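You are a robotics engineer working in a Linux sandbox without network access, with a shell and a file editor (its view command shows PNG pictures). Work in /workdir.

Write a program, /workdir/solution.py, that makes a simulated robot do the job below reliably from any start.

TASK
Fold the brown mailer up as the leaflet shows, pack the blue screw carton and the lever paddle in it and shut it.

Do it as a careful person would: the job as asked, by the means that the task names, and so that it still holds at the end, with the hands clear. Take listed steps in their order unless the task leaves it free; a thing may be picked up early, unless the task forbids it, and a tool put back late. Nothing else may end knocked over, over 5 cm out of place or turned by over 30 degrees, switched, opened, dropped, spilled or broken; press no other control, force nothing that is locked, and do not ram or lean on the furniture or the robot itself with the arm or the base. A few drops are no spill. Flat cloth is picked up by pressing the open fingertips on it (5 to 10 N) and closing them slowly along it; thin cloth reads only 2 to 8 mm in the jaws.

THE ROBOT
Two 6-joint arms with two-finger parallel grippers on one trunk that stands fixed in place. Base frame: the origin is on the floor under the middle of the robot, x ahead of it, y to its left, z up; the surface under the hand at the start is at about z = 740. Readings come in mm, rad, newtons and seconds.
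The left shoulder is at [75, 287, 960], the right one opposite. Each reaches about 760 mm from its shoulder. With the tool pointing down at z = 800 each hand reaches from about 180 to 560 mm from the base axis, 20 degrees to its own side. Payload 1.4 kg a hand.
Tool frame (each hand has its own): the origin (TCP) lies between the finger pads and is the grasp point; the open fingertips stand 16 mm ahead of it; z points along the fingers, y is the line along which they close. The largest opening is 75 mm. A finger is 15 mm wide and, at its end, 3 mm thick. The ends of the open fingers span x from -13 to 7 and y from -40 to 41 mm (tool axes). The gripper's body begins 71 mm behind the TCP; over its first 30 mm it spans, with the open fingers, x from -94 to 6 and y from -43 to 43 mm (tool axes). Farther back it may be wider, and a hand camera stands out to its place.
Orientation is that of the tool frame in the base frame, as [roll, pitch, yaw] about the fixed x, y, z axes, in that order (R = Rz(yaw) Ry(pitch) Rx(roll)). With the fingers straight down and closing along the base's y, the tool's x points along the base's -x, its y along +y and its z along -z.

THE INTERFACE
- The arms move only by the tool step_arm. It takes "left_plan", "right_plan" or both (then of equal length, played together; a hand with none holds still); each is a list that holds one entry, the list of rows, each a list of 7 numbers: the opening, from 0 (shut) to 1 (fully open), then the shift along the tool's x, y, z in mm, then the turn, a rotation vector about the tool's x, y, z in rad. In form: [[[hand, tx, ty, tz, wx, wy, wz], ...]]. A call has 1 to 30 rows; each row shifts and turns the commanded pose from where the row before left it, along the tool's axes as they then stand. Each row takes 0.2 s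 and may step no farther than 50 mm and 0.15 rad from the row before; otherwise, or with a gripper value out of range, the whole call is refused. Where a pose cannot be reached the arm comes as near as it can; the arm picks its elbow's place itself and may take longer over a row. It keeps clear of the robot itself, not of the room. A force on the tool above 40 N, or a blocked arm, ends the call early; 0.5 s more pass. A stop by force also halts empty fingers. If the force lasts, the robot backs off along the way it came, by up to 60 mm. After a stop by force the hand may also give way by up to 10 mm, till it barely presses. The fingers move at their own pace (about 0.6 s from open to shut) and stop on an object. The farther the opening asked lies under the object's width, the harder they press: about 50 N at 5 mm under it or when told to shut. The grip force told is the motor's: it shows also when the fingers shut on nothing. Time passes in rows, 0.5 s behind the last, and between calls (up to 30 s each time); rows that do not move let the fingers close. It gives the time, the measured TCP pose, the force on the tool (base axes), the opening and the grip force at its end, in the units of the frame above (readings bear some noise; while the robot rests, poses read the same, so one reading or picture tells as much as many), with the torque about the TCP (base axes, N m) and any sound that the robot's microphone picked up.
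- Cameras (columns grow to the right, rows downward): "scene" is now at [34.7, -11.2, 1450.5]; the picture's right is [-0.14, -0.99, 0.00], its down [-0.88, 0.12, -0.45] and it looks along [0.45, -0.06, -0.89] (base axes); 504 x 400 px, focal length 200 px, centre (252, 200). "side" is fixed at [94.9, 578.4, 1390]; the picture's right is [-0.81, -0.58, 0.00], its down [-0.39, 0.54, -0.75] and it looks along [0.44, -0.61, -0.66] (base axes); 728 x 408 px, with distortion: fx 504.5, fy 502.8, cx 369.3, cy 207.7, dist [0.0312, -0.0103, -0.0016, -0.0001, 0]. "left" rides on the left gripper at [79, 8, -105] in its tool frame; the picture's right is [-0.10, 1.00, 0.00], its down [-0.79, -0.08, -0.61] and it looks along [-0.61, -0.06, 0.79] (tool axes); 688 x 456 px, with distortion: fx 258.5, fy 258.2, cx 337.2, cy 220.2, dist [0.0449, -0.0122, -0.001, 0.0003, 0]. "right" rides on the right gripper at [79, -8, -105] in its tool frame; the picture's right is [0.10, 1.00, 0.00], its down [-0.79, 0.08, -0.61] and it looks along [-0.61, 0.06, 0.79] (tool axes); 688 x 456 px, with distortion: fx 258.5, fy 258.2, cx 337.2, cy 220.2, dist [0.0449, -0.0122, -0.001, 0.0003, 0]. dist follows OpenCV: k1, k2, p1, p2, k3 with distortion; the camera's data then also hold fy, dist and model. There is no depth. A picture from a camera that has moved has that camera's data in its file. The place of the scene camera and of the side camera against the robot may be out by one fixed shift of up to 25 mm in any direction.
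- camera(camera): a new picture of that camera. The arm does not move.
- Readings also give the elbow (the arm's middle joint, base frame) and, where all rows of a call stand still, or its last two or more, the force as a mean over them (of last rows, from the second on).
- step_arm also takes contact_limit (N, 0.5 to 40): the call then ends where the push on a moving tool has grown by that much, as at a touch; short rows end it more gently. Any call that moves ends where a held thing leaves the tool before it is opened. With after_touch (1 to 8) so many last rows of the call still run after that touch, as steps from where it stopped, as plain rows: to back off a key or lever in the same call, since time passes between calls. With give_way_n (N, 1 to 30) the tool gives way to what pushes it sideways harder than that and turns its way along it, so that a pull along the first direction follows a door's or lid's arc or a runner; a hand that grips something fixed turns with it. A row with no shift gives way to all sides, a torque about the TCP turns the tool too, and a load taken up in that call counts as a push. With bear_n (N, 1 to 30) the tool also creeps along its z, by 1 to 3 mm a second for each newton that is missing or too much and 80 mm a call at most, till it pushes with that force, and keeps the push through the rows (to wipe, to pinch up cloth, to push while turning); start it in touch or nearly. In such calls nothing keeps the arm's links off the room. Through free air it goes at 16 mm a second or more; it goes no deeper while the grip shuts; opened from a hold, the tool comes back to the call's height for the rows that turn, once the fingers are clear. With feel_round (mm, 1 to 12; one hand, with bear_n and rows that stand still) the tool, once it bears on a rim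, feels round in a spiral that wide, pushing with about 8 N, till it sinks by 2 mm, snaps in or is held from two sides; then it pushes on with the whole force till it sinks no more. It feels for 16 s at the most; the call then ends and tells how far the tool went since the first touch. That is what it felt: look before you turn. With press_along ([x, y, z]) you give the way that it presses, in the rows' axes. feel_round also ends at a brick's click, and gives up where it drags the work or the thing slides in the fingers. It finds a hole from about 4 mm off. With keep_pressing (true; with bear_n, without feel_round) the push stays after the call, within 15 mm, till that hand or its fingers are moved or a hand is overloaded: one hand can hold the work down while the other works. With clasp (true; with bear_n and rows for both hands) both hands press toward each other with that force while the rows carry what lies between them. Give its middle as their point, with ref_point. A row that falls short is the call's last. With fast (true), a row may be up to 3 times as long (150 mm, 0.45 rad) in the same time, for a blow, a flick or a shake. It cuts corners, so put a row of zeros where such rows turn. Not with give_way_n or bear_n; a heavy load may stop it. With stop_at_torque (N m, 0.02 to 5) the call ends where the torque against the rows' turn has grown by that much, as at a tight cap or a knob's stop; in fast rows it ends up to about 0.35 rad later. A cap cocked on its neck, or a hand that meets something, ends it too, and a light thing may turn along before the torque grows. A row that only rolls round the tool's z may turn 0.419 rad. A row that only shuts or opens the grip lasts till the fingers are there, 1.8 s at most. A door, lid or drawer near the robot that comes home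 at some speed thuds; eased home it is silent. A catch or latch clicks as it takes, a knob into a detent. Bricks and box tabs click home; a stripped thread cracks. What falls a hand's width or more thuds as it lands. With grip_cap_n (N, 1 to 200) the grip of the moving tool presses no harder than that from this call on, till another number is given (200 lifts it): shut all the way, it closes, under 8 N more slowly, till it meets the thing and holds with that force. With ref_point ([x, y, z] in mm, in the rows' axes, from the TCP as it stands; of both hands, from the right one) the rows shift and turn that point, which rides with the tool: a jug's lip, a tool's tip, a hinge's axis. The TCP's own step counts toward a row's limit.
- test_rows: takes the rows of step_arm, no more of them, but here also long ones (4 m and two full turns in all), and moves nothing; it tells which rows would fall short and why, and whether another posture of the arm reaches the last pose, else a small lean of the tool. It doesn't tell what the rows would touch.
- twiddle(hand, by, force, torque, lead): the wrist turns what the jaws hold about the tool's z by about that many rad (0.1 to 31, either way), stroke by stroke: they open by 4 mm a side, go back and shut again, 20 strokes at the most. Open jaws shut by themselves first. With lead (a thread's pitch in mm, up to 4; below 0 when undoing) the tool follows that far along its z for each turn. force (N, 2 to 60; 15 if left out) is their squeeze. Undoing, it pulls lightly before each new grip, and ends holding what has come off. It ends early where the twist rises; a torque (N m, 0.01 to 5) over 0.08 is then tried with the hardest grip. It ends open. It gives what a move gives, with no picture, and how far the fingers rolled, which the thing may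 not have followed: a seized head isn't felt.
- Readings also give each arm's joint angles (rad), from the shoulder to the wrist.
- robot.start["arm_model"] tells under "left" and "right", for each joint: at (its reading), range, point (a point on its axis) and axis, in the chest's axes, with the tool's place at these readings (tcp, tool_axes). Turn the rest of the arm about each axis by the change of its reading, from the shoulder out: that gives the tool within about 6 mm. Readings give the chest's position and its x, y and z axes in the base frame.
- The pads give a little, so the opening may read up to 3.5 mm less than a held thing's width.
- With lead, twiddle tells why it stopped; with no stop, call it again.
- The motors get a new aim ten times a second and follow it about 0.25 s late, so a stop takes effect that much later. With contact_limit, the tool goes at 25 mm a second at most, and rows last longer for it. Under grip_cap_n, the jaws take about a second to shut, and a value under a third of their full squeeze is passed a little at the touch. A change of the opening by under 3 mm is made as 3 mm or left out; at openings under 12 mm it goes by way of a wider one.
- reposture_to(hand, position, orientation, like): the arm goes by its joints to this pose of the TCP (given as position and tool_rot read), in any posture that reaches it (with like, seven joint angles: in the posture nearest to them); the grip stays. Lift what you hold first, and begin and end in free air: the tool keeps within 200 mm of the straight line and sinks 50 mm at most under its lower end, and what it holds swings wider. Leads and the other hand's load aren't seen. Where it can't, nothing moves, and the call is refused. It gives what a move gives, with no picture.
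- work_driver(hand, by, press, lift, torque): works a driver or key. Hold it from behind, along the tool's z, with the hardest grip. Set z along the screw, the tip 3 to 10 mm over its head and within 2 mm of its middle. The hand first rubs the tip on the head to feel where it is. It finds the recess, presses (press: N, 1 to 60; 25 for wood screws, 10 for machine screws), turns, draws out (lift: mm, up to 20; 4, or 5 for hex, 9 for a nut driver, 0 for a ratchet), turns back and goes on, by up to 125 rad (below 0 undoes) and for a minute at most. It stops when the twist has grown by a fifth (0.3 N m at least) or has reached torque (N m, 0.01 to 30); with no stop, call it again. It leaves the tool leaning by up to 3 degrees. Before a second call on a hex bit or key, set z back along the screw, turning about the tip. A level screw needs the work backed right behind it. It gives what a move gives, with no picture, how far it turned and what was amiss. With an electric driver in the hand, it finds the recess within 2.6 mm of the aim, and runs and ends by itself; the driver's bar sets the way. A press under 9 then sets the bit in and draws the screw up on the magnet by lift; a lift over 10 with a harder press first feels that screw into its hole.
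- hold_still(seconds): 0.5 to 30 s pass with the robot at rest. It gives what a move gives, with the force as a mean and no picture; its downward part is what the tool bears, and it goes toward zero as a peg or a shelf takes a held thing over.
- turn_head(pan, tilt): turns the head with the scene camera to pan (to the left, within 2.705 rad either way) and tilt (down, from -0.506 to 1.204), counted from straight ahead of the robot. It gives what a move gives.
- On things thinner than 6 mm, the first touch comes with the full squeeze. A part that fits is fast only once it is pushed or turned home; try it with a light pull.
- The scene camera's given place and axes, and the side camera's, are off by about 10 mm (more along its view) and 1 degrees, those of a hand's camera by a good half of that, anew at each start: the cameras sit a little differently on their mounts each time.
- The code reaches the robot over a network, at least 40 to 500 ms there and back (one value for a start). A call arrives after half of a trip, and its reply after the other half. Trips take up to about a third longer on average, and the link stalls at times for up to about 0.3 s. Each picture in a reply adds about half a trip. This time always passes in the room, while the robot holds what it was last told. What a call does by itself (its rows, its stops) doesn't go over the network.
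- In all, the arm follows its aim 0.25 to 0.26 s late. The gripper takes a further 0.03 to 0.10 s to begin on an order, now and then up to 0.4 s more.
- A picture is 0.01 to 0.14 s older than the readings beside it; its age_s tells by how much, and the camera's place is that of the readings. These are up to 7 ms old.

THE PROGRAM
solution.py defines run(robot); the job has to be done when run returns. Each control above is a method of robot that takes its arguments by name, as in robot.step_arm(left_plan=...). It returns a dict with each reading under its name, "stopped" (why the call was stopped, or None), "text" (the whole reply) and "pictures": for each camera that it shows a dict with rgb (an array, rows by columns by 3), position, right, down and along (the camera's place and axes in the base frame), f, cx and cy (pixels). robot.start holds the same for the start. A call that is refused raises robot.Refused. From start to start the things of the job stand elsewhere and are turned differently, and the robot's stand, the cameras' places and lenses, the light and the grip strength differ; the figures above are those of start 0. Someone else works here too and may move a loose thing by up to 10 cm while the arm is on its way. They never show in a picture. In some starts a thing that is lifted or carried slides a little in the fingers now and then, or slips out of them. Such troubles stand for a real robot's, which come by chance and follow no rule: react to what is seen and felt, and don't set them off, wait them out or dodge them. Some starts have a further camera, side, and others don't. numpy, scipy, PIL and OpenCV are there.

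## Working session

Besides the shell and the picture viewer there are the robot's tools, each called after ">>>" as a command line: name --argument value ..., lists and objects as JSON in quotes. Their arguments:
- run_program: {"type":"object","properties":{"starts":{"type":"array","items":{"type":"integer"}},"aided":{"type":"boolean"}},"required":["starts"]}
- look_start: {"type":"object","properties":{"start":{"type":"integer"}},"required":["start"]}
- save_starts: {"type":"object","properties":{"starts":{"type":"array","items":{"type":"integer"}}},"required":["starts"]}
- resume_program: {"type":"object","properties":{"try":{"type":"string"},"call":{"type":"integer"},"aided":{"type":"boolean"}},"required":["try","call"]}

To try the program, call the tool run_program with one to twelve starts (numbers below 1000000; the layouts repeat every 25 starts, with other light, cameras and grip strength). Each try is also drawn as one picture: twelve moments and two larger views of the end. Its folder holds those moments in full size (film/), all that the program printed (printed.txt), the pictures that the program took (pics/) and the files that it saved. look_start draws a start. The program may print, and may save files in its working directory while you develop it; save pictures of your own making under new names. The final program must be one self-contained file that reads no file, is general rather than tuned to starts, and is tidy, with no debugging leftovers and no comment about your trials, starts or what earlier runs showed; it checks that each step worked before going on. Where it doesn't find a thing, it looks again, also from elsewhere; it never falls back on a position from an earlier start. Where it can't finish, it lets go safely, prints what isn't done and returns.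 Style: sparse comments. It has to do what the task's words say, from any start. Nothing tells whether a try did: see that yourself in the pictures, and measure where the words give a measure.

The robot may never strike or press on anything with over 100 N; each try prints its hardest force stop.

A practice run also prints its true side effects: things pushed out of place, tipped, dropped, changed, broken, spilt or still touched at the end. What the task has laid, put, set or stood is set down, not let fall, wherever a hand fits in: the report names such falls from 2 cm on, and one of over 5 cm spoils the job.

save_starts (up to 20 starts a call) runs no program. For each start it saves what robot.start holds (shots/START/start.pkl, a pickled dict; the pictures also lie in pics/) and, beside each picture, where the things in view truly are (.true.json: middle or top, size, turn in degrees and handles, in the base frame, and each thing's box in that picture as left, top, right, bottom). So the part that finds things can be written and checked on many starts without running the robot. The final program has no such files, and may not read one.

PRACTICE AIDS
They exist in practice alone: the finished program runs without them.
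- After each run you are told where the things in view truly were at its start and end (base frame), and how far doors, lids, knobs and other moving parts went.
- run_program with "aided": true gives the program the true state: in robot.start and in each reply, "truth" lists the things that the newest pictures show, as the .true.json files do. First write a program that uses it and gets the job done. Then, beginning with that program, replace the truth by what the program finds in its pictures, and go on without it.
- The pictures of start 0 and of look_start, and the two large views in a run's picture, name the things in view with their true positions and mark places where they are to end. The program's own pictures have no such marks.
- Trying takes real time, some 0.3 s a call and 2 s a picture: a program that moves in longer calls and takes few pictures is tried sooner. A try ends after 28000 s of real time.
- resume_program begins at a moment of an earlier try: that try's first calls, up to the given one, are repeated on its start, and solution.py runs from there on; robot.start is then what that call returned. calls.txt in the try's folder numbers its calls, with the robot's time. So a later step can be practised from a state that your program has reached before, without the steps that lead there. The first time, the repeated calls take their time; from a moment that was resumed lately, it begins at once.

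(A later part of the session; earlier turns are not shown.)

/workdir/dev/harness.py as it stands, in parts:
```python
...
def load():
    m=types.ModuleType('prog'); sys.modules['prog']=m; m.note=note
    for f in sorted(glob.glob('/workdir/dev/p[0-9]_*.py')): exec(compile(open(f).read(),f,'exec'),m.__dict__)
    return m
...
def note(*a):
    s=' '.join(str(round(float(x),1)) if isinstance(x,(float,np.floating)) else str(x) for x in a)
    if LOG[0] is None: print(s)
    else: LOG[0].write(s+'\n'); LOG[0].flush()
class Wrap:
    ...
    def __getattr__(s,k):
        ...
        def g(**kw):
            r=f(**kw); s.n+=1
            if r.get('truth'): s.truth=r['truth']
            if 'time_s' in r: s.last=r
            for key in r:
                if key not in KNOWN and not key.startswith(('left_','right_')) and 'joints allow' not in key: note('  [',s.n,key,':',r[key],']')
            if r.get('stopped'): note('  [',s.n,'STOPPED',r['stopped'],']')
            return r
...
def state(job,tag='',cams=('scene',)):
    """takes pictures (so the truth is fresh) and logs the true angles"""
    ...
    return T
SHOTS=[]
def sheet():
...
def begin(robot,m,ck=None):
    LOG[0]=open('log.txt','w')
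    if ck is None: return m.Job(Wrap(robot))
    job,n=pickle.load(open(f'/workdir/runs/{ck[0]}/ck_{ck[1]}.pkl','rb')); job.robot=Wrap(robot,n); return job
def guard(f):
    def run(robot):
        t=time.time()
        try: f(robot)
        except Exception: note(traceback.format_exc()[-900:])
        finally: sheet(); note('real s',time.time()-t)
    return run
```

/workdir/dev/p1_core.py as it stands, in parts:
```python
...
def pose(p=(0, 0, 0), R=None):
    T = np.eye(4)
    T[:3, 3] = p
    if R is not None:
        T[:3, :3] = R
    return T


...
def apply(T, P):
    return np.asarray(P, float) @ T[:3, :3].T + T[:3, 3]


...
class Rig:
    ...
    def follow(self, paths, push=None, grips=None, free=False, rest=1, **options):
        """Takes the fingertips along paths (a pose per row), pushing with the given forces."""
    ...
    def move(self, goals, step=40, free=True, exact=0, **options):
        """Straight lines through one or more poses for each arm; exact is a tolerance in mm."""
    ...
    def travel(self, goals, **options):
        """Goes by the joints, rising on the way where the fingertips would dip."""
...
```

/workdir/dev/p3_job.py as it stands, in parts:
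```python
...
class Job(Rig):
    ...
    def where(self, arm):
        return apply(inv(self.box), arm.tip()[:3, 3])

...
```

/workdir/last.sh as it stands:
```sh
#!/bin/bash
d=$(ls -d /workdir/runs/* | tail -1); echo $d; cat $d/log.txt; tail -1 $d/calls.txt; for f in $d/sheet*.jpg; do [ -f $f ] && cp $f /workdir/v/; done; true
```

View /workdir/v/sheet0.jpg

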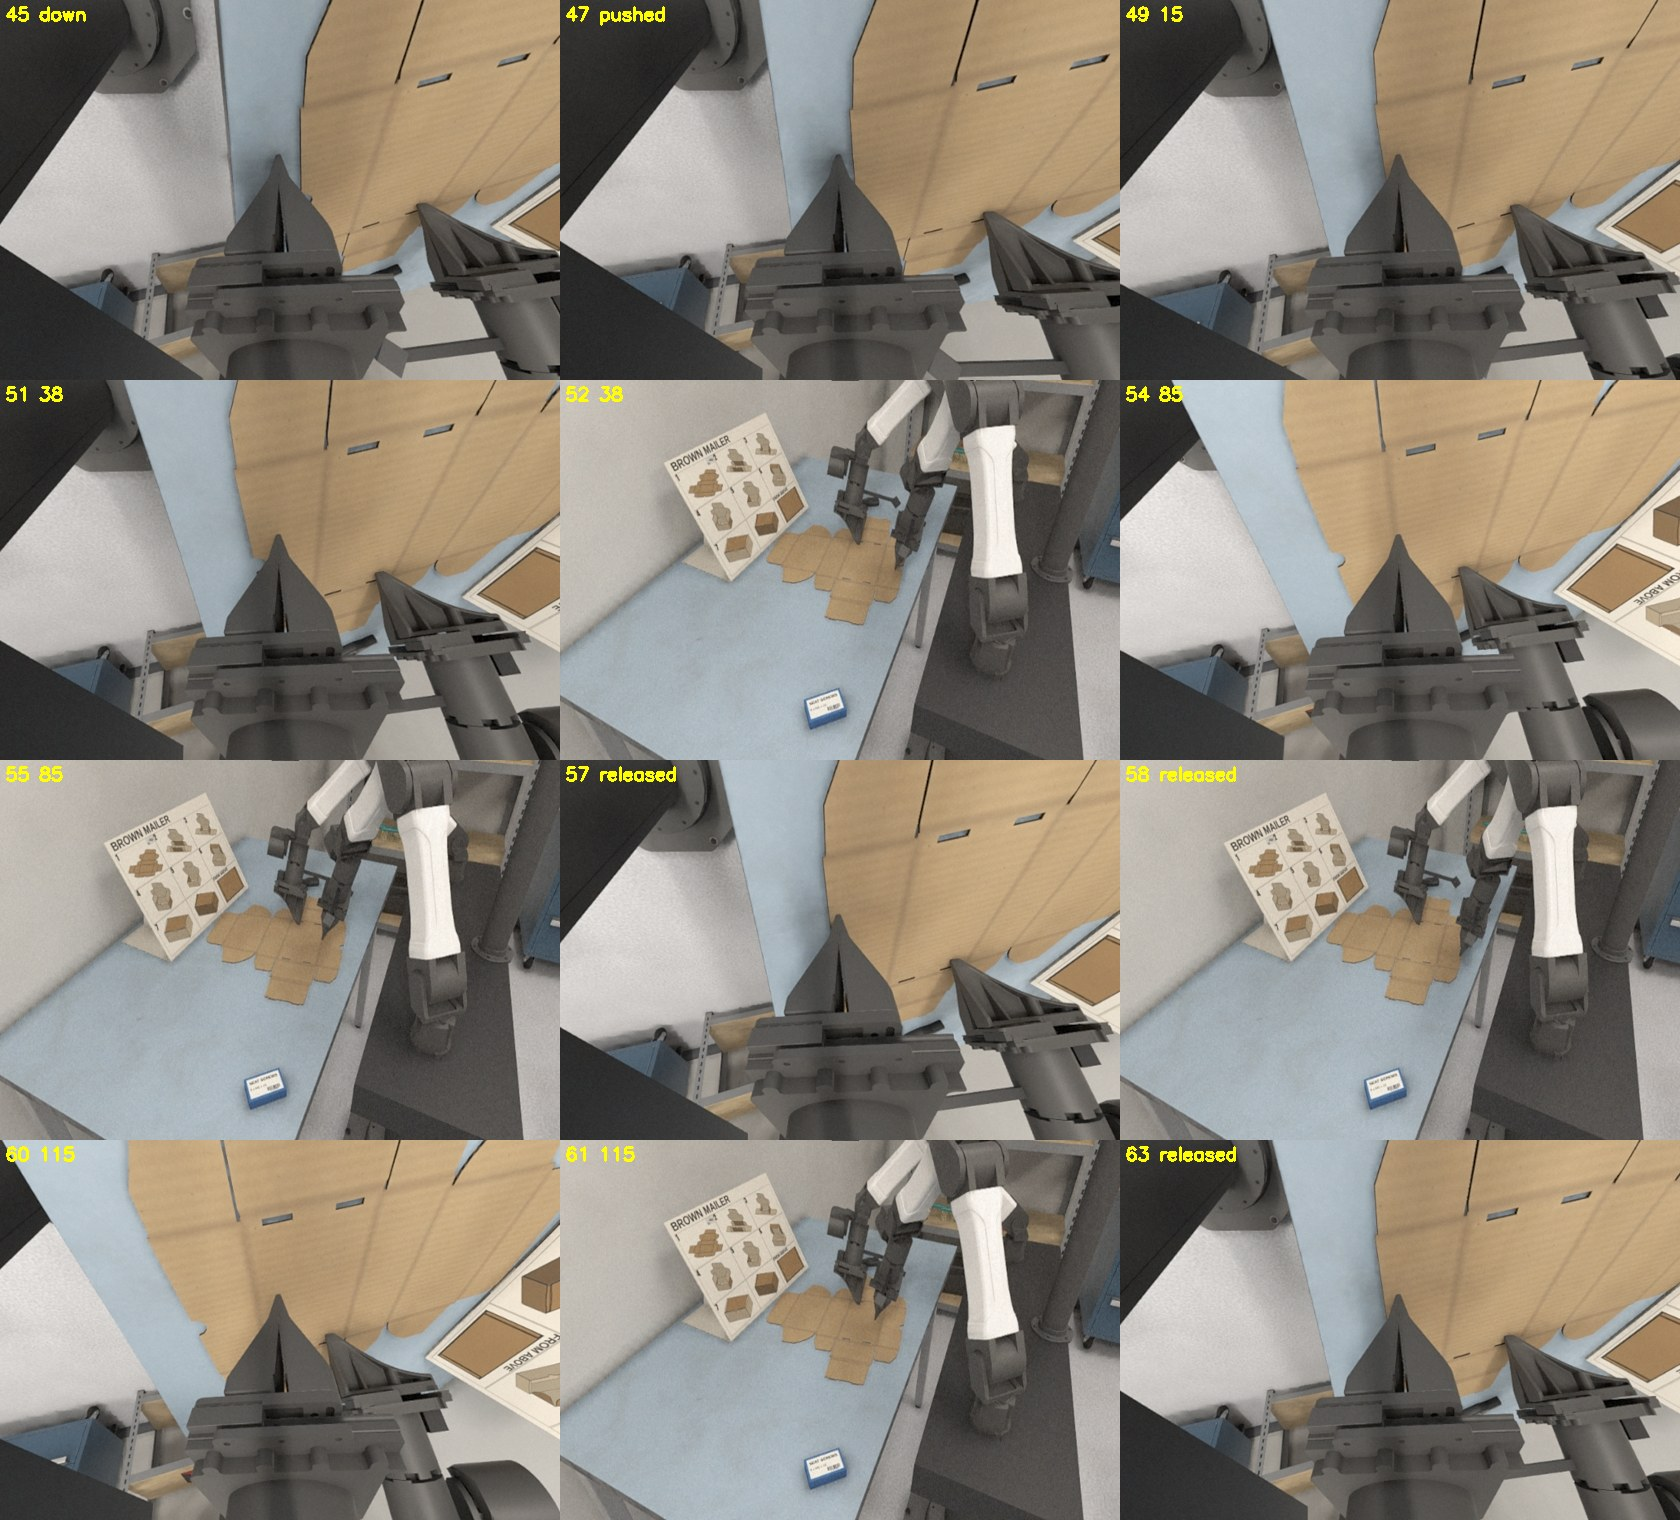

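```bash
cd /workdir/dev
python3 - <<'E'
s=open('harness.py').read()
s=s.replace("r=f(**kw); s.n+=1","t=time.time(); r=f(**kw); s.n+=1; a=s.T.setdefault(k,[0,0,0]); a[0]+=1; a[1]+=time.time()-t; a[2]+=r.get('time_s',s.last.get('time_s',0))-s.last.get('time_s',0); TIMES.update(s.T)")
s=s.replace("    T={}\n","    T={t['name']:t for t in job.robot.truth or []} if not cams else {}\n").replace("SHOTS=[]","SHOTS=[]; TIMES={}").replace("note('real s',time.time()-t)","note('real s',time.time()-t,{k:np.round(v) for k,v in TIMES.items()})")
open('harness.py','w').write(s)
E
cat > ../solution.py <<'E'
import sys; sys.path.insert(0,'/workdir/dev')
from harness import *
m=load(); globals().update({k:v for k,v in m.__dict__.items() if k[0]!='_'})
@guard
def run(robot):
    j=begin(robot,m,('009_start8','cal')); L,R=j.left,j.right
    def rep(t,cams=()): note(t,j.where(L),j.where(R),j.robot.last['left_contact_force']); state(j,t,cams)
    F=lambda x,y,z:j.box[:3,:3]@[x,y,z]
    o=(-90,10,12); X=-25
    j.travel({R:j.at(30,40,40,0,10,20),L:j.at(X,-129,40,*o)},grips={L:[0],R:[0]})
    j.move({R:j.at(30,40,3,0,10,20),L:j.at(X,-129,1,*o)},step=10,free=False)
    j.move({R:R.goal},free=False,push={R:[0,0,-22]})
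    rep('down',('left',))
    j.follow({L:[j.at(X,-124,0,*o)]*5},push={L:[F(0,f,0) for f in (1,2,3,4,5)]}); rep('pushed')
    for z in (3,6,10):
        j.follow({L:[j.at(X,-124+z/5,z-k,*o) for k in (2,1,0)]},push={L:F(0,5,0)}); rep(f'z{z}',('left',) if z==10 else ())
    j.move({L:[j.at(X,-135,20,*o)]},step=10); rep('back')
    o=(-90,10,14)
    tip=lambda y,z:j.at(X,y,z,*o)@pose([0,37.5,0])
    j.move({L:j.at(X-30,-110,40,*o)},grips={L:[1]}); X=-55
    note(apply(inv(j.box),tip(-124,0)[:3,3]))
    j.move({L:[tip(-125,20),tip(-125,1)]},step=8,free=False); rep('down',('left',))
    j.follow({L:[tip(-121,0)]*5},push={L:[F(0,f,0) for f in (1,2,3,4,5)]}); rep('pushed')
    for z in (3,6,10):
        j.follow({L:[tip(-121+z/5,z-k) for k in (2,1,0)]},push={L:F(0,5,0)}); rep(f'z{z}',('left',) if z==10 else ())
E
```

```text
(no output)
```

>>> resume_program --try "runs/009_start8" --call 41 --aided true

```text
start 8: the program ran to its end; ended at 104 s after 18 calls; force stops 0; side effects: spares is still touched; spares front is still touched; picture: runs/011_start8/film.png
truly, at the start (base frame, mm): brown mailer middle [426.0, -13.0, 741.0], turned -79.0 degrees; blue screw carton middle [332.0, 430.0, 750.0], turned -137.0 degrees; brown mailer inside top [430.0, -12.0, 743.0], turned -79.0 degrees; lever paddle middle [528.0, -310.0, 748.0], turned -148.0 degrees; brown mailer left inner wall middle [388.0, 180.0, 741.0], turned to 0.0 degrees (shut 90.0, open 0.0); brown mailer right front ear middle [361.0, -143.0, 741.0], turned to -0.0 degrees (shut 90.0, open 0.0); brown mailer left wall top middle [395.0, 146.0, 741.0], turned to 0.0 degrees (shut 90.0, open 0.0); brown mailer left outer wall middle [402.0, 111.0, 741.0], turned to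 -0.0 degrees (shut 90.0, open 0.0); brown mailer front wall middle [339.0, -30.0, 741.0], turned to 0.0 degrees (shut 90.0, open 0.0); brown mailer left front ear middle [318.0, 83.0, 741.0], turned to -0.0 degrees (shut 90.0, open 0.0); brown mailer right outer wall middle [450.0, -137.0, 741.0], turned to -0.0 degrees (shut 90.0, open 0.0); brown mailer right wall top middle [456.0, -172.0, 741.0], turned to 0.0 degrees (shut 90.0, open 0.0); brown mailer left back ear middle [490.0, 116.0, 741.0], turned to 0.0 degrees (shut 90.0, open 0.0); brown mailer right inner wall middle [463.0, -207.0, 741.0], turned to 0.0 degrees (shut 90.0, open 0.0); brown mailer right back ear middle [534.0, -109.0, 741.0], turned to 0.0 degrees (shut 90.0, open 0.0); brown mailer back wall middle [513.0, 4.0, 741.0], turned to -0.0 degrees (shut 90.0, open 0.0)
truly, at the end (base frame, mm): brown mailer middle [428.0, -13.0, 741.0], turned -80.0 degrees; blue screw carton middle [332.0, 430.0, 750.0], turned -137.0 degrees; brown mailer inside top [432.0, -12.0, 743.0], turned -80.0 degrees; lever paddle middle [528.0, -310.0, 748.0], turned -148.0 degrees; brown mailer front wall middle [340.0, -28.0, 743.0], turned to 3.4 degrees (shut 90.0, open 0.0); brown mailer left front ear middle [322.0, 85.0, 743.0], turned to 0.0 degrees (shut 90.0, open 0.0); brown mailer back wall middle [516.0, 3.0, 742.0], turned to 0.0 degrees (shut 90.0, open 0.0); brown mailer right back ear middle [534.0, -111.0, 742.0], turned to 0.0 degrees (shut 90.0, open 0.0); brown mailer right outer wall middle [449.0, -137.0, 742.0], turned to 0.0 degrees (shut 90.0, open 0.0); brown mailer left outer wall middle [406.0, 111.0, 742.0], turned to 0.0 degrees (shut 90.0, open 0.0); brown mailer right wall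 top middle [456.0, -172.0, 742.0], turned to -0.0 degrees (shut 90.0, open 0.0); brown mailer left wall top middle [400.0, 147.0, 742.0], turned to -0.0 degrees (shut 90.0, open 0.0); brown mailer right front ear middle [361.0, -141.0, 743.0], turned to -0.0 degrees (shut 90.0, open 0.0); brown mailer lid middle [602.0, 18.0, 742.0], turned to -0.0 degrees (shut 90.0, open 0.0); brown mailer right lid wing middle [620.0, -87.0, 742.0], turned to 0.0 degrees (shut 90.0, open 0.0); brown mailer left back ear middle [494.0, 116.0, 742.0], turned to 0.0 degrees (shut 90.0, open 0.0)
truly, parts that move: brown mailer left inner wall turns from 90 (shut) to 0 (open) degrees: 0 at the start, 0 to 0 on the way, -0 at the end; brown mailer right front ear turns from 90 (shut) to 0 (open) degrees: -0 at the start, -0 to -0 on the way, -0 at the end; brown mailer left wall top turns from 90 (shut) to 0 (open) degrees: 0 at the start, 0 to 0 on the way, -0 at the end; brown mailer left outer wall turns from 90 (shut) to 0 (open) degrees: -0 at the start, -0 to -0 on the way, 0 at the end; brown mailer front wall turns from 90 (shut) to 0 (open) degrees: 0 at the start, 0 to 3.7 on the way, 3.4 at the end; brown mailer left front ear turns from 90 (shut) to 0 (open) degrees: -0 at the start, -0 to -0 on the way, 0 at the end; brown mailer right outer wall turns from 90 (shut) to 0 (open) degrees: -0 at the start, -0 to -0 on the way, 0 at the end; brown mailer right wall top turns from 90 (shut) to 0 (open) degrees: 0 at the start, 0 to 0 on the way, -0 at the end
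```

```bash
/workdir/last.sh
```

```text
/workdir/runs/011_start8
down [ -28.1 -126.9    1.9] [30.2 34.9 -2.2] [-0.4, -1.6, 7.4]
#45 down | box [426.0, -13.0, 741.0] -79.0 0 | 
pushed [ -25.2 -121.6    1.8] [30.9 35.6 -1.9] [-8.7, 6.5, 4.3]
#46 pushed | box [426.0, -13.0, 741.0] -79.0 0 | 
z3 [ -25.3 -121.8    2.4] [31.  35.1 -2. ] [0.9, -6.8, -4.2]
#47 z3 | box [426.0, -13.0, 741.0] -79.0 0 | 
z6 [ -25.2 -121.     3.8] [31.  35.1 -2. ] [-1.5, -7.0, -6.3]
#48 z6 | box [426.0, -13.0, 741.0] -79.0 0 | 
z10 [ -25.4 -120.6    7. ] [30.8 35.9 -1.5] [-5.7, -0.2, -6.8]
#50 z10 | box [426.0, -13.0, 741.0] -79.0 0 | front=4
back [ -25.6 -139.5   17.2] [30.8 35.4 -2.3] [4.1, -6.2, -4.0]
#51 back | box [426.0, -13.0, 741.0] -79.0 0 | 
[-55.  -87.6   9.1]
down [-57.4 -90.1  10.5] [30.7 35.7 -1.9] [-1.2, -0.7, 7.9]
#54 down | box [426.0, -13.0, 741.0] -79.0 0 | 
pushed [-52.7 -82.6  11.9] [30.6 35.7 -1.9] [-12.1, 7.0, 4.7]
#55 pushed | box [426.0, -13.0, 741.0] -79.0 0 | 
z3 [-53.4 -82.9  12.3] [30.6 35.7 -1.9] [-0.1, -7.6, -5.1]
#56 z3 | box [426.0, -13.0, 741.0] -79.0 0 | 
z6 [-53.8 -82.4  13.2] [30.6 35.7 -1.9] [-5.4, -0.1, -5.7]
#57 z6 | box [426.0, -13.0, 741.0] -79.0 0 | front=2
z10 [-55.1 -80.1  15.9] [31.2 36.3 -2.6] [-5.3, -1.1, -6.2]
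#59 z10 | box [428.0, -13.0, 741.0] -80.0 0 | front=3
real s 96.2 {'step_arm': array([14., 89., 28.]), 'camera': array([4., 7., 0.])}
59 104.1 s camera
```

View /workdir/v/sheet0.jpg

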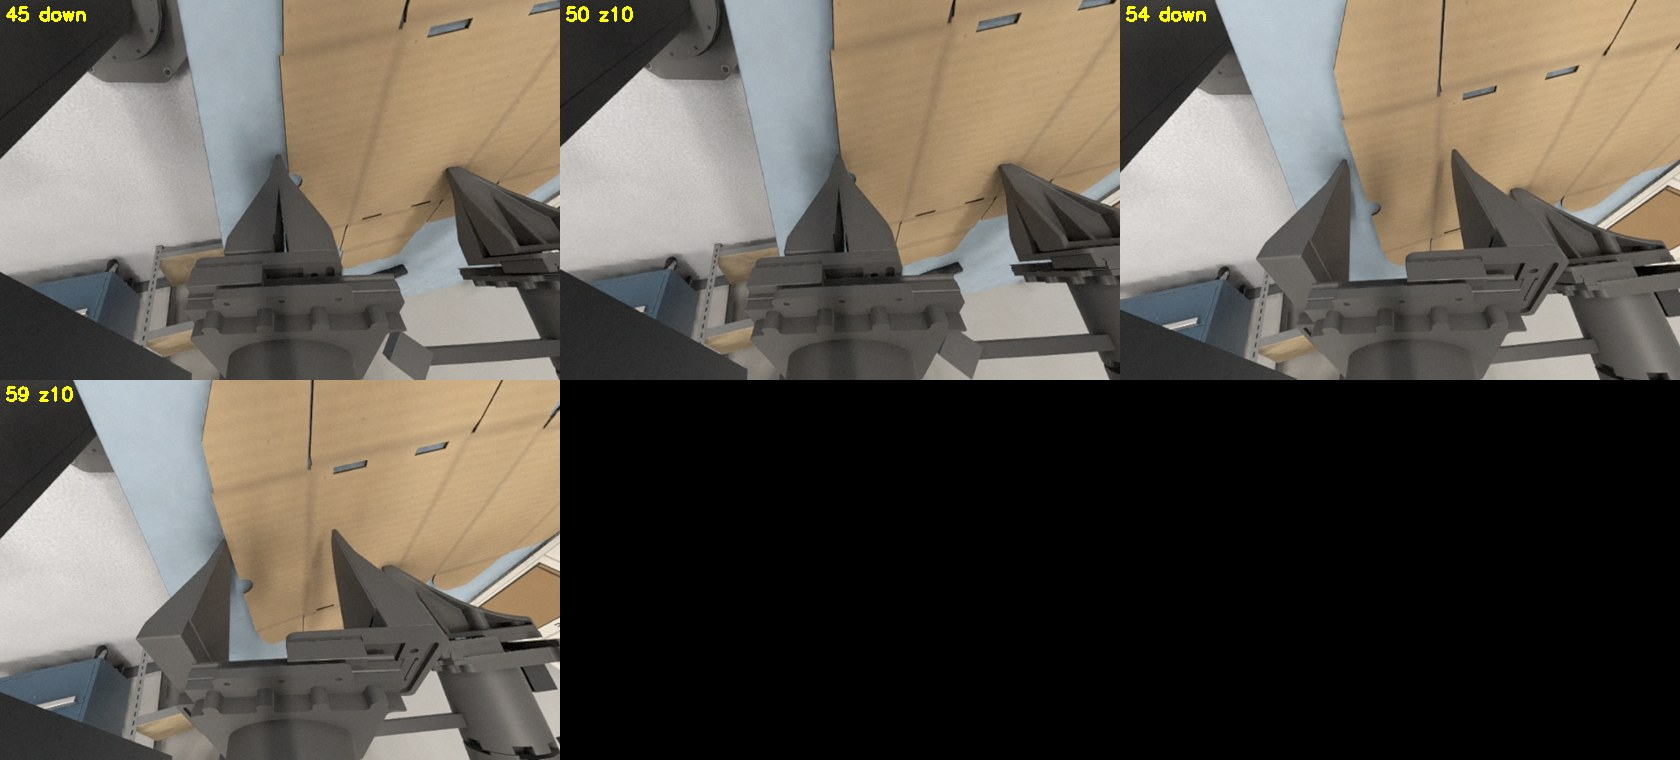

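```bash
cd /workdir; ls; wc -l dev/*.py; cat solution.py
```

```text
dev
geo.py
last.sh
pics
runs
shots
solution.py
start0
summ.py
v
Each run_program start costs ~1.5k tokens of output. Machine may restart: keep work in files.
'X hand out of reach' in reply ends the call early for both hands -> cmd tracking lost (resync with reposture_to). Lag start1: j0 +-6, j1 +20/-28, j2 +12/-19, j3 +-20, j4 +-20, j5 +-13 mrad (noise 3-4).
kp probably [80,80,80,10,10,10] (very soft wrist: ~0.17 N/mm radial with tool down). No matplotlib.
Finger (tool frame): camera-side edge straight x=+7 from z=16 to -55; tip x -4..7; other edge 45deg to (-48,-27) then to (-92,-42). thickness 3 at tip, ~10 at 25mm back, ~26 at z=-45. roll axis at x=-44, wrist cylinder r~25 z -85..-200; camera cube 20mm at (79,8,-105) on a rod.
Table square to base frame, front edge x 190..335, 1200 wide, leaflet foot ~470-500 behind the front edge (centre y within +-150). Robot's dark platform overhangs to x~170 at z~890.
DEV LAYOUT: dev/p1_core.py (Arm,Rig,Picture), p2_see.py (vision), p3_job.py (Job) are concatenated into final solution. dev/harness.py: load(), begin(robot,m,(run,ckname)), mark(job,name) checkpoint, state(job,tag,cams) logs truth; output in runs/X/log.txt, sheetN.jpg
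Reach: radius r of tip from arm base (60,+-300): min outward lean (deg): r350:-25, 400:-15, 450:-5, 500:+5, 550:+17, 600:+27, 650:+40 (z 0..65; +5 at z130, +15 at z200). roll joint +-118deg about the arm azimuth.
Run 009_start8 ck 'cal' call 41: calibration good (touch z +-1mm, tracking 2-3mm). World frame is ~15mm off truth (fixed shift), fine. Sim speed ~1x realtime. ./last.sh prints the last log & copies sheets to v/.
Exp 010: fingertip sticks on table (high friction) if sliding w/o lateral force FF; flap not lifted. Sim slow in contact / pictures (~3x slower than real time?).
   14 dev/an1.py
    9 dev/an2.py
   16 dev/an3.py
   28 dev/an4.py
   21 dev/an5.py
   11 dev/an6.py
   23 dev/an7.py
    9 dev/an8.py
   27 dev/an9.py
   76 dev/base0.py
   16 dev/cam0.py
   55 dev/fit0.py
   67 dev/harness.py
  369 dev/p1_core.py
  166 dev/p2_see.py
   72 dev/p3_job.py
   14 dev/reach.py
   16 dev/t1.py
 1009 total
import sys; sys.path.insert(0,'/workdir/dev')
from harness import *
m=load(); globals().update({k:v for k,v in m.__dict__.items() if k[0]!='_'})
@guard
def run(robot):
    j=begin(robot,m,('009_start8','cal')); L,R=j.left,j.right
    def rep(t,cams=()): note(t,j.where(L),j.where(R),j.robot.last['left_contact_force']); state(j,t,cams)
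    F=lambda x,y,z:j.box[:3,:3]@[x,y,z]
    o=(-90,10,12); X=-25
    j.travel({R:j.at(30,40,40,0,10,20),L:j.at(X,-129,40,*o)},grips={L:[0],R:[0]})
    j.move({R:j.at(30,40,3,0,10,20),L:j.at(X,-129,1,*o)},step=10,free=False)
    j.move({R:R.goal},free=False,push={R:[0,0,-22]})
    rep('down',('left',))
    j.follow({L:[j.at(X,-124,0,*o)]*5},push={L:[F(0,f,0) for f in (1,2,3,4,5)]}); rep('pushed')
    for z in (3,6,10):
        j.follow({L:[j.at(X,-124+z/5,z-k,*o) for k in (2,1,0)]},push={L:F(0,5,0)}); rep(f'z{z}',('left',) if z==10 else ())
    j.move({L:[j.at(X,-135,20,*o)]},step=10); rep('back')
    o=(-90,10,14)
    tip=lambda y,z:j.at(X,y,z,*o)@pose([0,37.5,0])
    j.move({L:j.at(X-30,-110,40,*o)},grips={L:[1]}); X=-55
    note(apply(inv(j.box),tip(-124,0)[:3,3]))
    j.move({L:[tip(-125,20),tip(-125,1)]},step=8,free=False); rep('down',('left',))
    j.follow({L:[tip(-121,0)]*5},push={L:[F(0,f,0) for f in (1,2,3,4,5)]}); rep('pushed')
    for z in (3,6,10):
        j.follow({L:[tip(-121+z/5,z-k) for k in (2,1,0)]},push={L:F(0,5,0)}); rep(f'z{z}',('left',) if z==10 else ())
```

```bash
cd /workdir; cat dev/p1_core.py
```

```text
"""Folds the roll-end mailer, packs the screw carton and the lever paddle, and shuts the lid."""
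import cv2
import numpy as np
from scipy.optimize import least_squares
from scipy.spatial.transform import Rotation

TABLE = 740.0
CARD = 3.0
JOINTS = [0, 1, 3, 4, 5, 6]
STIFFNESS = np.array([80, 80, 80, 10, 10, 10.0])
TIP = np.array([1.5, 0, 16.0])
UP = np.array([0, 0, 1.0])


class Failed(Exception):
    pass


# ---------------------------------------------------------------- geometry

def turn(v):
    return Rotation.from_rotvec(v).as_matrix()


def turn_of(R):
    return Rotation.from_matrix(R).as_rotvec()


def about(axis, degrees):
    return turn(np.radians(degrees) * np.asarray(axis, float))


def pose(p=(0, 0, 0), R=None):
    T = np.eye(4)
    T[:3, 3] = p
    if R is not None:
        T[:3, :3] = R
    return T


def inv(T):
    return pose(-T[:3, :3].T @ T[:3, 3], T[:3, :3].T)


def apply(T, P):
    return np.asarray(P, float) @ T[:3, :3].T + T[:3, 3]


def nudge(x):
    return pose(x[:3], turn(np.asarray(x[3:6]) / 1000))


def flat(x, y, yaw):
    return pose([x, y, TABLE], about(UP, yaw))


def yaw_of(T):
    return np.degrees(np.arctan2(T[1, 0], T[0, 0]))


def wrap(degrees):
    return (degrees + 180) % 360 - 180


def facing(heading=0, pitch=0, roll=0):
    """Fingers down, camera looking along heading; pitch swings them that way, roll to its left."""
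    return about(UP, heading) @ about([1, 0, 0], roll) @ about([0, -1, 0], pitch) @ np.diag([-1.0, 1, -1])


def raised(T, dz):
    return pose(T[:3, 3] + dz * UP, T[:3, :3])


def between(A, B, t):
    R = A[:3, :3] @ turn(turn_of(A[:3, :3].T @ B[:3, :3]) * t)
    return pose(A[:3, 3] + (B[:3, 3] - A[:3, 3]) * t, R)


def gap(A, B):
    return np.linalg.norm(A[:3, 3] - B[:3, 3]), np.linalg.norm(turn_of(A[:3, :3].T @ B[:3, :3]))


def unit(v):
    v = np.asarray(v, float)
    return v / (np.linalg.norm(v, axis=-1, keepdims=True) + 1e-9)


# ---------------------------------------------------------------- arms

class Arm:
    """One arm: its kinematics, its calibration and its joint friction."""

    SPREAD = np.array([10, 10, 8, 15, 15, 15, 20, 30, 30, 45, 35, 25, 5, 5, 8, 12, 12, 12, 2, 1.5, 1.5])
    PRIOR = np.r_[np.zeros(18), 4, 1.5, 1.5]

    def __init__(self, name, start):
        self.name, self.side = name, 1 if name == "left" else -1
        model = start["arm_model"][name]
        chest = pose(start["chest position"], np.array(start["chest axes"]).T)
        self.zero = np.array(model["at"])[JOINTS]
        self.range = np.array(model["range"])[JOINTS]
        self.points = apply(chest, np.array(model["point"])[JOINTS])
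        self.axes = unit(np.array(model["axis"])[JOINTS] @ chest[:3, :3].T)
        self.home = chest @ pose(model["tcp"], Rotation.from_matrix(np.array(model["tool_axes"]).T).as_matrix())
        self.mount = inv(self.home) @ Picture(start["pictures"][name]).place
        self.cal = self.PRIOR.copy()
        self.q, self.aim = self.zero.copy(), self.zero.copy()
        self.sent = self.home.copy()
        self.drag = {1: np.array([6, 21, 12, 19, 19, 15.0]) / 1000, -1: np.array([-6, -26, -19, -19, -19, -15.0]) / 1000}
        self.grip = 1.0
        self.opening = 75.0
        self.goal = self.tip()

    def chain(self, q):
        T, axes, points = np.eye(4), [], []
        for R, p, a in zip(turn(self.axes * (q - self.zero)[:, None]), self.points, self.axes):
            axes.append(T[:3, :3] @ a)
            points.append(T[:3, :3] @ p + T[:3, 3])
            T = T @ pose(p - R @ p, R)
        return T @ self.home, np.array(axes), np.array(points)

    def jacobian(self, q, point=(0, 0, 0)):
        T, axes, points = self.chain(q)
        T = T @ pose(point)
        return T, np.vstack([np.cross(axes, T[:3, 3] - points).T, axes.T])

    def footing(self, cal):
        centre = pose([400, 0, 800])
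        return centre @ nudge(cal[:6]) @ inv(centre)

    def lag(self):
        return self.aim - self.q

    def links(self, q=None, lag=None, cal=None):
        """Joint angles of the links: the readings, less the gears' play, plus the offsets."""
        q, lag = self.q if q is None else q, self.lag() if lag is None else lag
        cal = self.cal if cal is None else cal
        return q + (cal[6:12] - np.r_[cal[18:21], 0, 0, 0] * np.tanh(lag / 0.005)) / 1000

    def tool(self, q=None, lag=None, cal=None):
        cal = self.cal if cal is None else cal
        return self.footing(cal) @ self.chain(self.links(q, lag, cal))[0]

    def tip(self):
        return self.tool() @ pose(TIP)

    def camera(self, q=None, lag=None, cal=None):
        cal = self.cal if cal is None else cal
        return self.tool(q, lag, cal) @ self.mount @ nudge(cal[12:18])

    def solve(self, T, q):
        """Link angles that put the fingertips at T, and how far they miss."""
        T = inv(self.footing(self.cal)) @ T
        limits = self.range + self.cal[6:12, None] / 1000 + [0.05, -0.05]
        weight = np.array([1, 1, 1, 200, 200, 200.0])
        for _ in range(50):
            F, J = self.jacobian(q, TIP)
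            error = np.r_[T[:3, 3] - F[:3, 3], turn_of(T[:3, :3] @ F[:3, :3].T)] * weight
            if np.linalg.norm(error) < 0.05:
                break
            J = J * weight[:, None]
            step = np.linalg.solve(J.T @ J + 25 * np.eye(6), J.T @ error)
            q = np.clip(q + step * min(1, 0.4 / np.abs(step).max()), limits[:, 0], limits[:, 1])
        return q, np.linalg.norm(error)

    def reaches(self, T):
        return self.solve(T, self.links())[1] < 1

    def bearing(self, spot):
        d = np.asarray(spot)[:2] - self.points[0, :2]
        return np.degrees(np.arctan2(d[1], d[0]))

    def leaning(self, spot, heading, lean=0, sway=0):
        """A pose with the fingers leant away from the shoulder, and further if the reach needs it."""
        out = about(UP, self.bearing(spot))
        for extra in range(0, 70, 3):
            T = pose(spot, out @ about([1, 0, 0], sway) @ about([0, -1, 0], lean + extra) @ out.T @ facing(heading))
            if self.reaches(T):
                return T
        raise Failed(f"the {self.name} hand cannot reach {np.round(spot)}")

    def load(self, q):
        T, J = self.jacobian(q, [-44, 0, -130])
        return np.array([1, 0.35 + 0.65 * abs(J[2, 1]) / 380, 1, 1, 1, 1])

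    def aims(self, path, pushes):
        """Motor aims along a path of fingertip poses, leading each joint by its friction."""
        q = self.links()
        extreme, way, out = q.copy(), np.zeros(6), []
        slack = np.array([1.2, 1.5, 1.5, 3, 4, 6]) / 1000
        play = np.r_[self.cal[18:21], 0, 0, 0] / 1000
        for T, push in zip(path, pushes):
            q, miss = self.solve(T, q)
            if miss > 12:
                raise Failed(f"the {self.name} hand cannot reach {np.round(T[:3, 3])}")
            moved = q - extreme
            way = np.where(np.abs(moved) > slack, np.sign(moved), way)
            extreme = np.where(moved * way > 0, q, extreme)
            ahead, behind = self.drag[1] * self.load(q) + play, self.drag[-1] * self.load(q) - play
            lead = np.where(way > 0, ahead, np.where(way < 0, behind, np.clip(self.lag(), 0.6 * behind, 0.6 * ahead)))
            if push is not None:
                lead = lead + self.jacobian(q, TIP)[1][:3].T @ push / 1000 / STIFFNESS
            out.append(np.clip(q - self.cal[6:12] / 1000 + lead, self.range[:, 0] + 0.004, self.range[:, 1] - 0.004))
        self.way = way
        return out

    def learn(self, before):
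        """Updates the friction from a move through free air."""
        lag = self.lag() / self.load(self.q)
        for j in range(6):
            way = int(self.way[j])
            if way and (self.q[j] - before[j]) * way > 0.004 and 0.3 < lag[j] / self.drag[way][j] < 2.2:
                self.drag[way][j] += 0.3 * (lag[j] - self.drag[way][j])


class Rig:
    """Both arms and the cameras."""

    def __init__(self, robot):
        self.robot = robot
        self.left, self.right = Arm("left", robot.start), Arm("right", robot.start)
        self.arms = (self.left, self.right)
        self.sounds = []

    def take(self, reply):
        for arm in self.arms:
            arm.q = np.array(reply[arm.name + "_joint angles"])[JOINTS]
            arm.opening = reply[arm.name + "_opening"]
        self.sounds += [line for line in reply["text"].splitlines() if "sound" in line or "heard" in line]
        return reply

    def send(self, aims, grips=None, **options):
        """Plays motor aims, one per row, for one or both arms."""
        grips = grips or {}
        rows, last = {arm: [] for arm in aims}, {arm: arm.sent for arm in aims}
        for i in range(max(map(len, aims.values()))):
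            new = {arm: arm.chain(q[min(i, len(q) - 1)])[0] for arm, q in aims.items()}
            parts = 1 + max(int(max(d / 49, a / 0.147)) for d, a in (gap(last[arm], new[arm]) for arm in aims))
            for arm in aims:
                if arm in grips:
                    arm.grip = grips[arm][min(i, len(grips[arm]) - 1)]
                steps = [between(last[arm], new[arm], k / parts) for k in range(parts + 1)]
                for A, B in zip(steps, steps[1:]):
                    D = inv(A) @ B
                    rows[arm].append([float(v) for v in np.r_[arm.grip, D[:3, 3], turn_of(D[:3, :3])]])
            last = new
        for k in range(0, len(next(iter(rows.values()))), 30):
            reply = self.take(self.robot.step_arm(**{arm.name + "_plan": [r[k:k + 30]] for arm, r in rows.items()}, **options))
            trouble = reply["stopped"] or next((key for key in reply if "reach" in key or "short" in key), None)
            if trouble:
                self.resync(aims)
                raise Failed(f"a move was cut short: {trouble} {reply.get(trouble, '')}")
        for arm, q in aims.items():
            arm.sent, arm.aim = last[arm], q[-1]

    def resync(self, arms):
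        for arm in arms:
            arm.aim, arm.sent = arm.q.copy(), arm.chain(arm.q)[0]
            arm.goal = arm.tip()

    def follow(self, paths, push=None, grips=None, free=False, rest=1, **options):
        """Takes the fingertips along paths (a pose per row), pushing with the given forces."""
        aims, before = {}, {}
        for arm, path in paths.items():
            force = (push or {}).get(arm)
            forces = [None] * len(path) if force is None else np.broadcast_to(force, (len(path), 3))
            aims[arm] = arm.aims(path, forces)
            aims[arm] += aims[arm][-1:] * rest
            before[arm], arm.goal = arm.q, path[-1]
        self.send(aims, grips, **options)
        if free:
            for arm in paths:
                arm.learn(before[arm])

    def line(self, start, poses, step):
        path = []
        for B in poses:
            distance, angle = gap(start, B)
            count = max(1, int(np.ceil(max(distance / step, angle / min(0.13, step / 100)))))
            path += [between(start, B, (i + 1) / count) for i in range(count)]
            start = B
        return path

    def move(self, goals, step=40, free=True, exact=0, **options):
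        """Straight lines through one or more poses for each arm; exact is a tolerance in mm."""
        paths = {arm: self.line(arm.goal, T if isinstance(T, list) else [T], step) for arm, T in goals.items()}
        self.follow(paths, free=free, **options)
        for _ in range(3 if exact else 0):
            off = {arm: [arm.goal] for arm in goals if gap(arm.tip(), arm.goal)[0] > exact}
            if not off:
                break
            self.trim(off)

    def travel(self, goals, **options):
        """Goes by the joints, rising on the way where the fingertips would dip."""
        paths = {}
        for arm, poses in goals.items():
            paths[arm], start = [], arm.goal
            a = arm.solve(start, arm.links())[0]
            for end in poses if isinstance(poses, list) else [poses]:
                b = arm.solve(end, a)[0]
                distance, angle = gap(start, end)
                count = 1 + int(max(distance / 40, angle / 0.125))
                for t in np.arange(1, count) / count:
                    T = arm.footing(arm.cal) @ arm.chain(a + (b - a) * t)[0] @ pose(TIP)
                    lifted = raised(T, max(0, min(start[2, 3], end[2, 3]) - T[2, 3]))
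                    paths[arm].append(lifted if arm.solve(lifted, a + (b - a) * t)[1] < 5 else T)
                paths[arm].append(end)
                a, start = b, end
        self.follow(paths, free=True, **options)

    def trim(self, arms):
        aims = {}
        for arm in arms:
            miss = arm.solve(arm.goal, arm.links())[0] - arm.links()
            fresh = arm.aims([arm.goal], [None])[0]
            onward = (miss * arm.lag() > 0) & (np.abs(arm.lag()) > 0.5 * np.abs(fresh - arm.q - miss))
            aims[arm] = [np.where(onward, arm.aim + miss, fresh)] * 2
        self.send(aims)

    def jaws(self, grips, **options):
        self.send({arm: [arm.aim] * 2 for arm in grips}, {arm: [g] for arm, g in grips.items()}, **options)

    def look(self, arm=None):
        name = arm.name if arm else "scene"
        picture = Picture(self.robot.camera(camera=name)["pictures"][name])
        if arm:
            T, J = arm.jacobian(arm.q)
            now = picture.place @ inv(arm.mount)
            arm.q = arm.q + np.linalg.solve(J, np.r_[now[:3, 3] - T[:3, 3], turn_of(now[:3, :3] @ T[:3, :3].T)])
            picture.arm, picture.q, picture.lag, picture.place = arm, arm.q.copy(), arm.lag(), arm.camera()
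        return picture


# ---------------------------------------------------------------- pictures

class Picture:
    def __init__(self, data):
        self.rgb = np.asarray(data["rgb"])
        self.focal = np.array([data["f"], data.get("fy", data["f"])])
        self.centre = np.array([data["cx"], data["cy"]])
        self.dist = np.array(data.get("dist", [0] * 5), float)
        axes = Rotation.from_matrix(np.array([data["right"], data["down"], data["along"]]).T).as_matrix()
        self.place = pose(data["position"], axes)
        self.arm = None

    def project(self, P, place=None):
        T = self.place if place is None else place
        c = (np.asarray(P, float) - T[:3, 3]) @ T[:3, :3]
        x, y = (c[..., i] / np.maximum(c[..., 2], 1e-2) for i in (0, 1))
        k1, k2, p1, p2, _ = self.dist
        r = np.minimum(x * x + y * y, 3.2)
        k = 1 + k1 * r + k2 * r * r
        xy = np.stack([x * k + 2 * p1 * x * y + p2 * (r + 2 * x * x), y * k + p1 * (r + 2 * y * y) + 2 * p2 * x * y], -1)
        return self.centre + self.focal * xy

    def sample(self, image, uv, outside=np.nan):
        uv = np.clip(uv, -1e4, 1e4).astype(np.float32)
        return cv2.remap(image, uv[..., 0], uv[..., 1], cv2.INTER_LINEAR, borderValue=(outside,) * 3)

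    def channels(self):
        """Brightness, red over blue, and that ratio relative to the card's own."""
        if not hasattr(self, "cache"):
            rgb = cv2.GaussianBlur(self.rgb.astype(np.float32), (0, 0), 0.7)
            light, red = rgb.mean(2) + 8, rgb[..., 0] - rgb[..., 2]
            warmth = red / light
            warm = warmth[(warmth > 0.3) & (light > 45)]
            self.cache = light, red, warmth - (np.median(warm) if warm.size > 300 else 0.55)
        return self.cache
```

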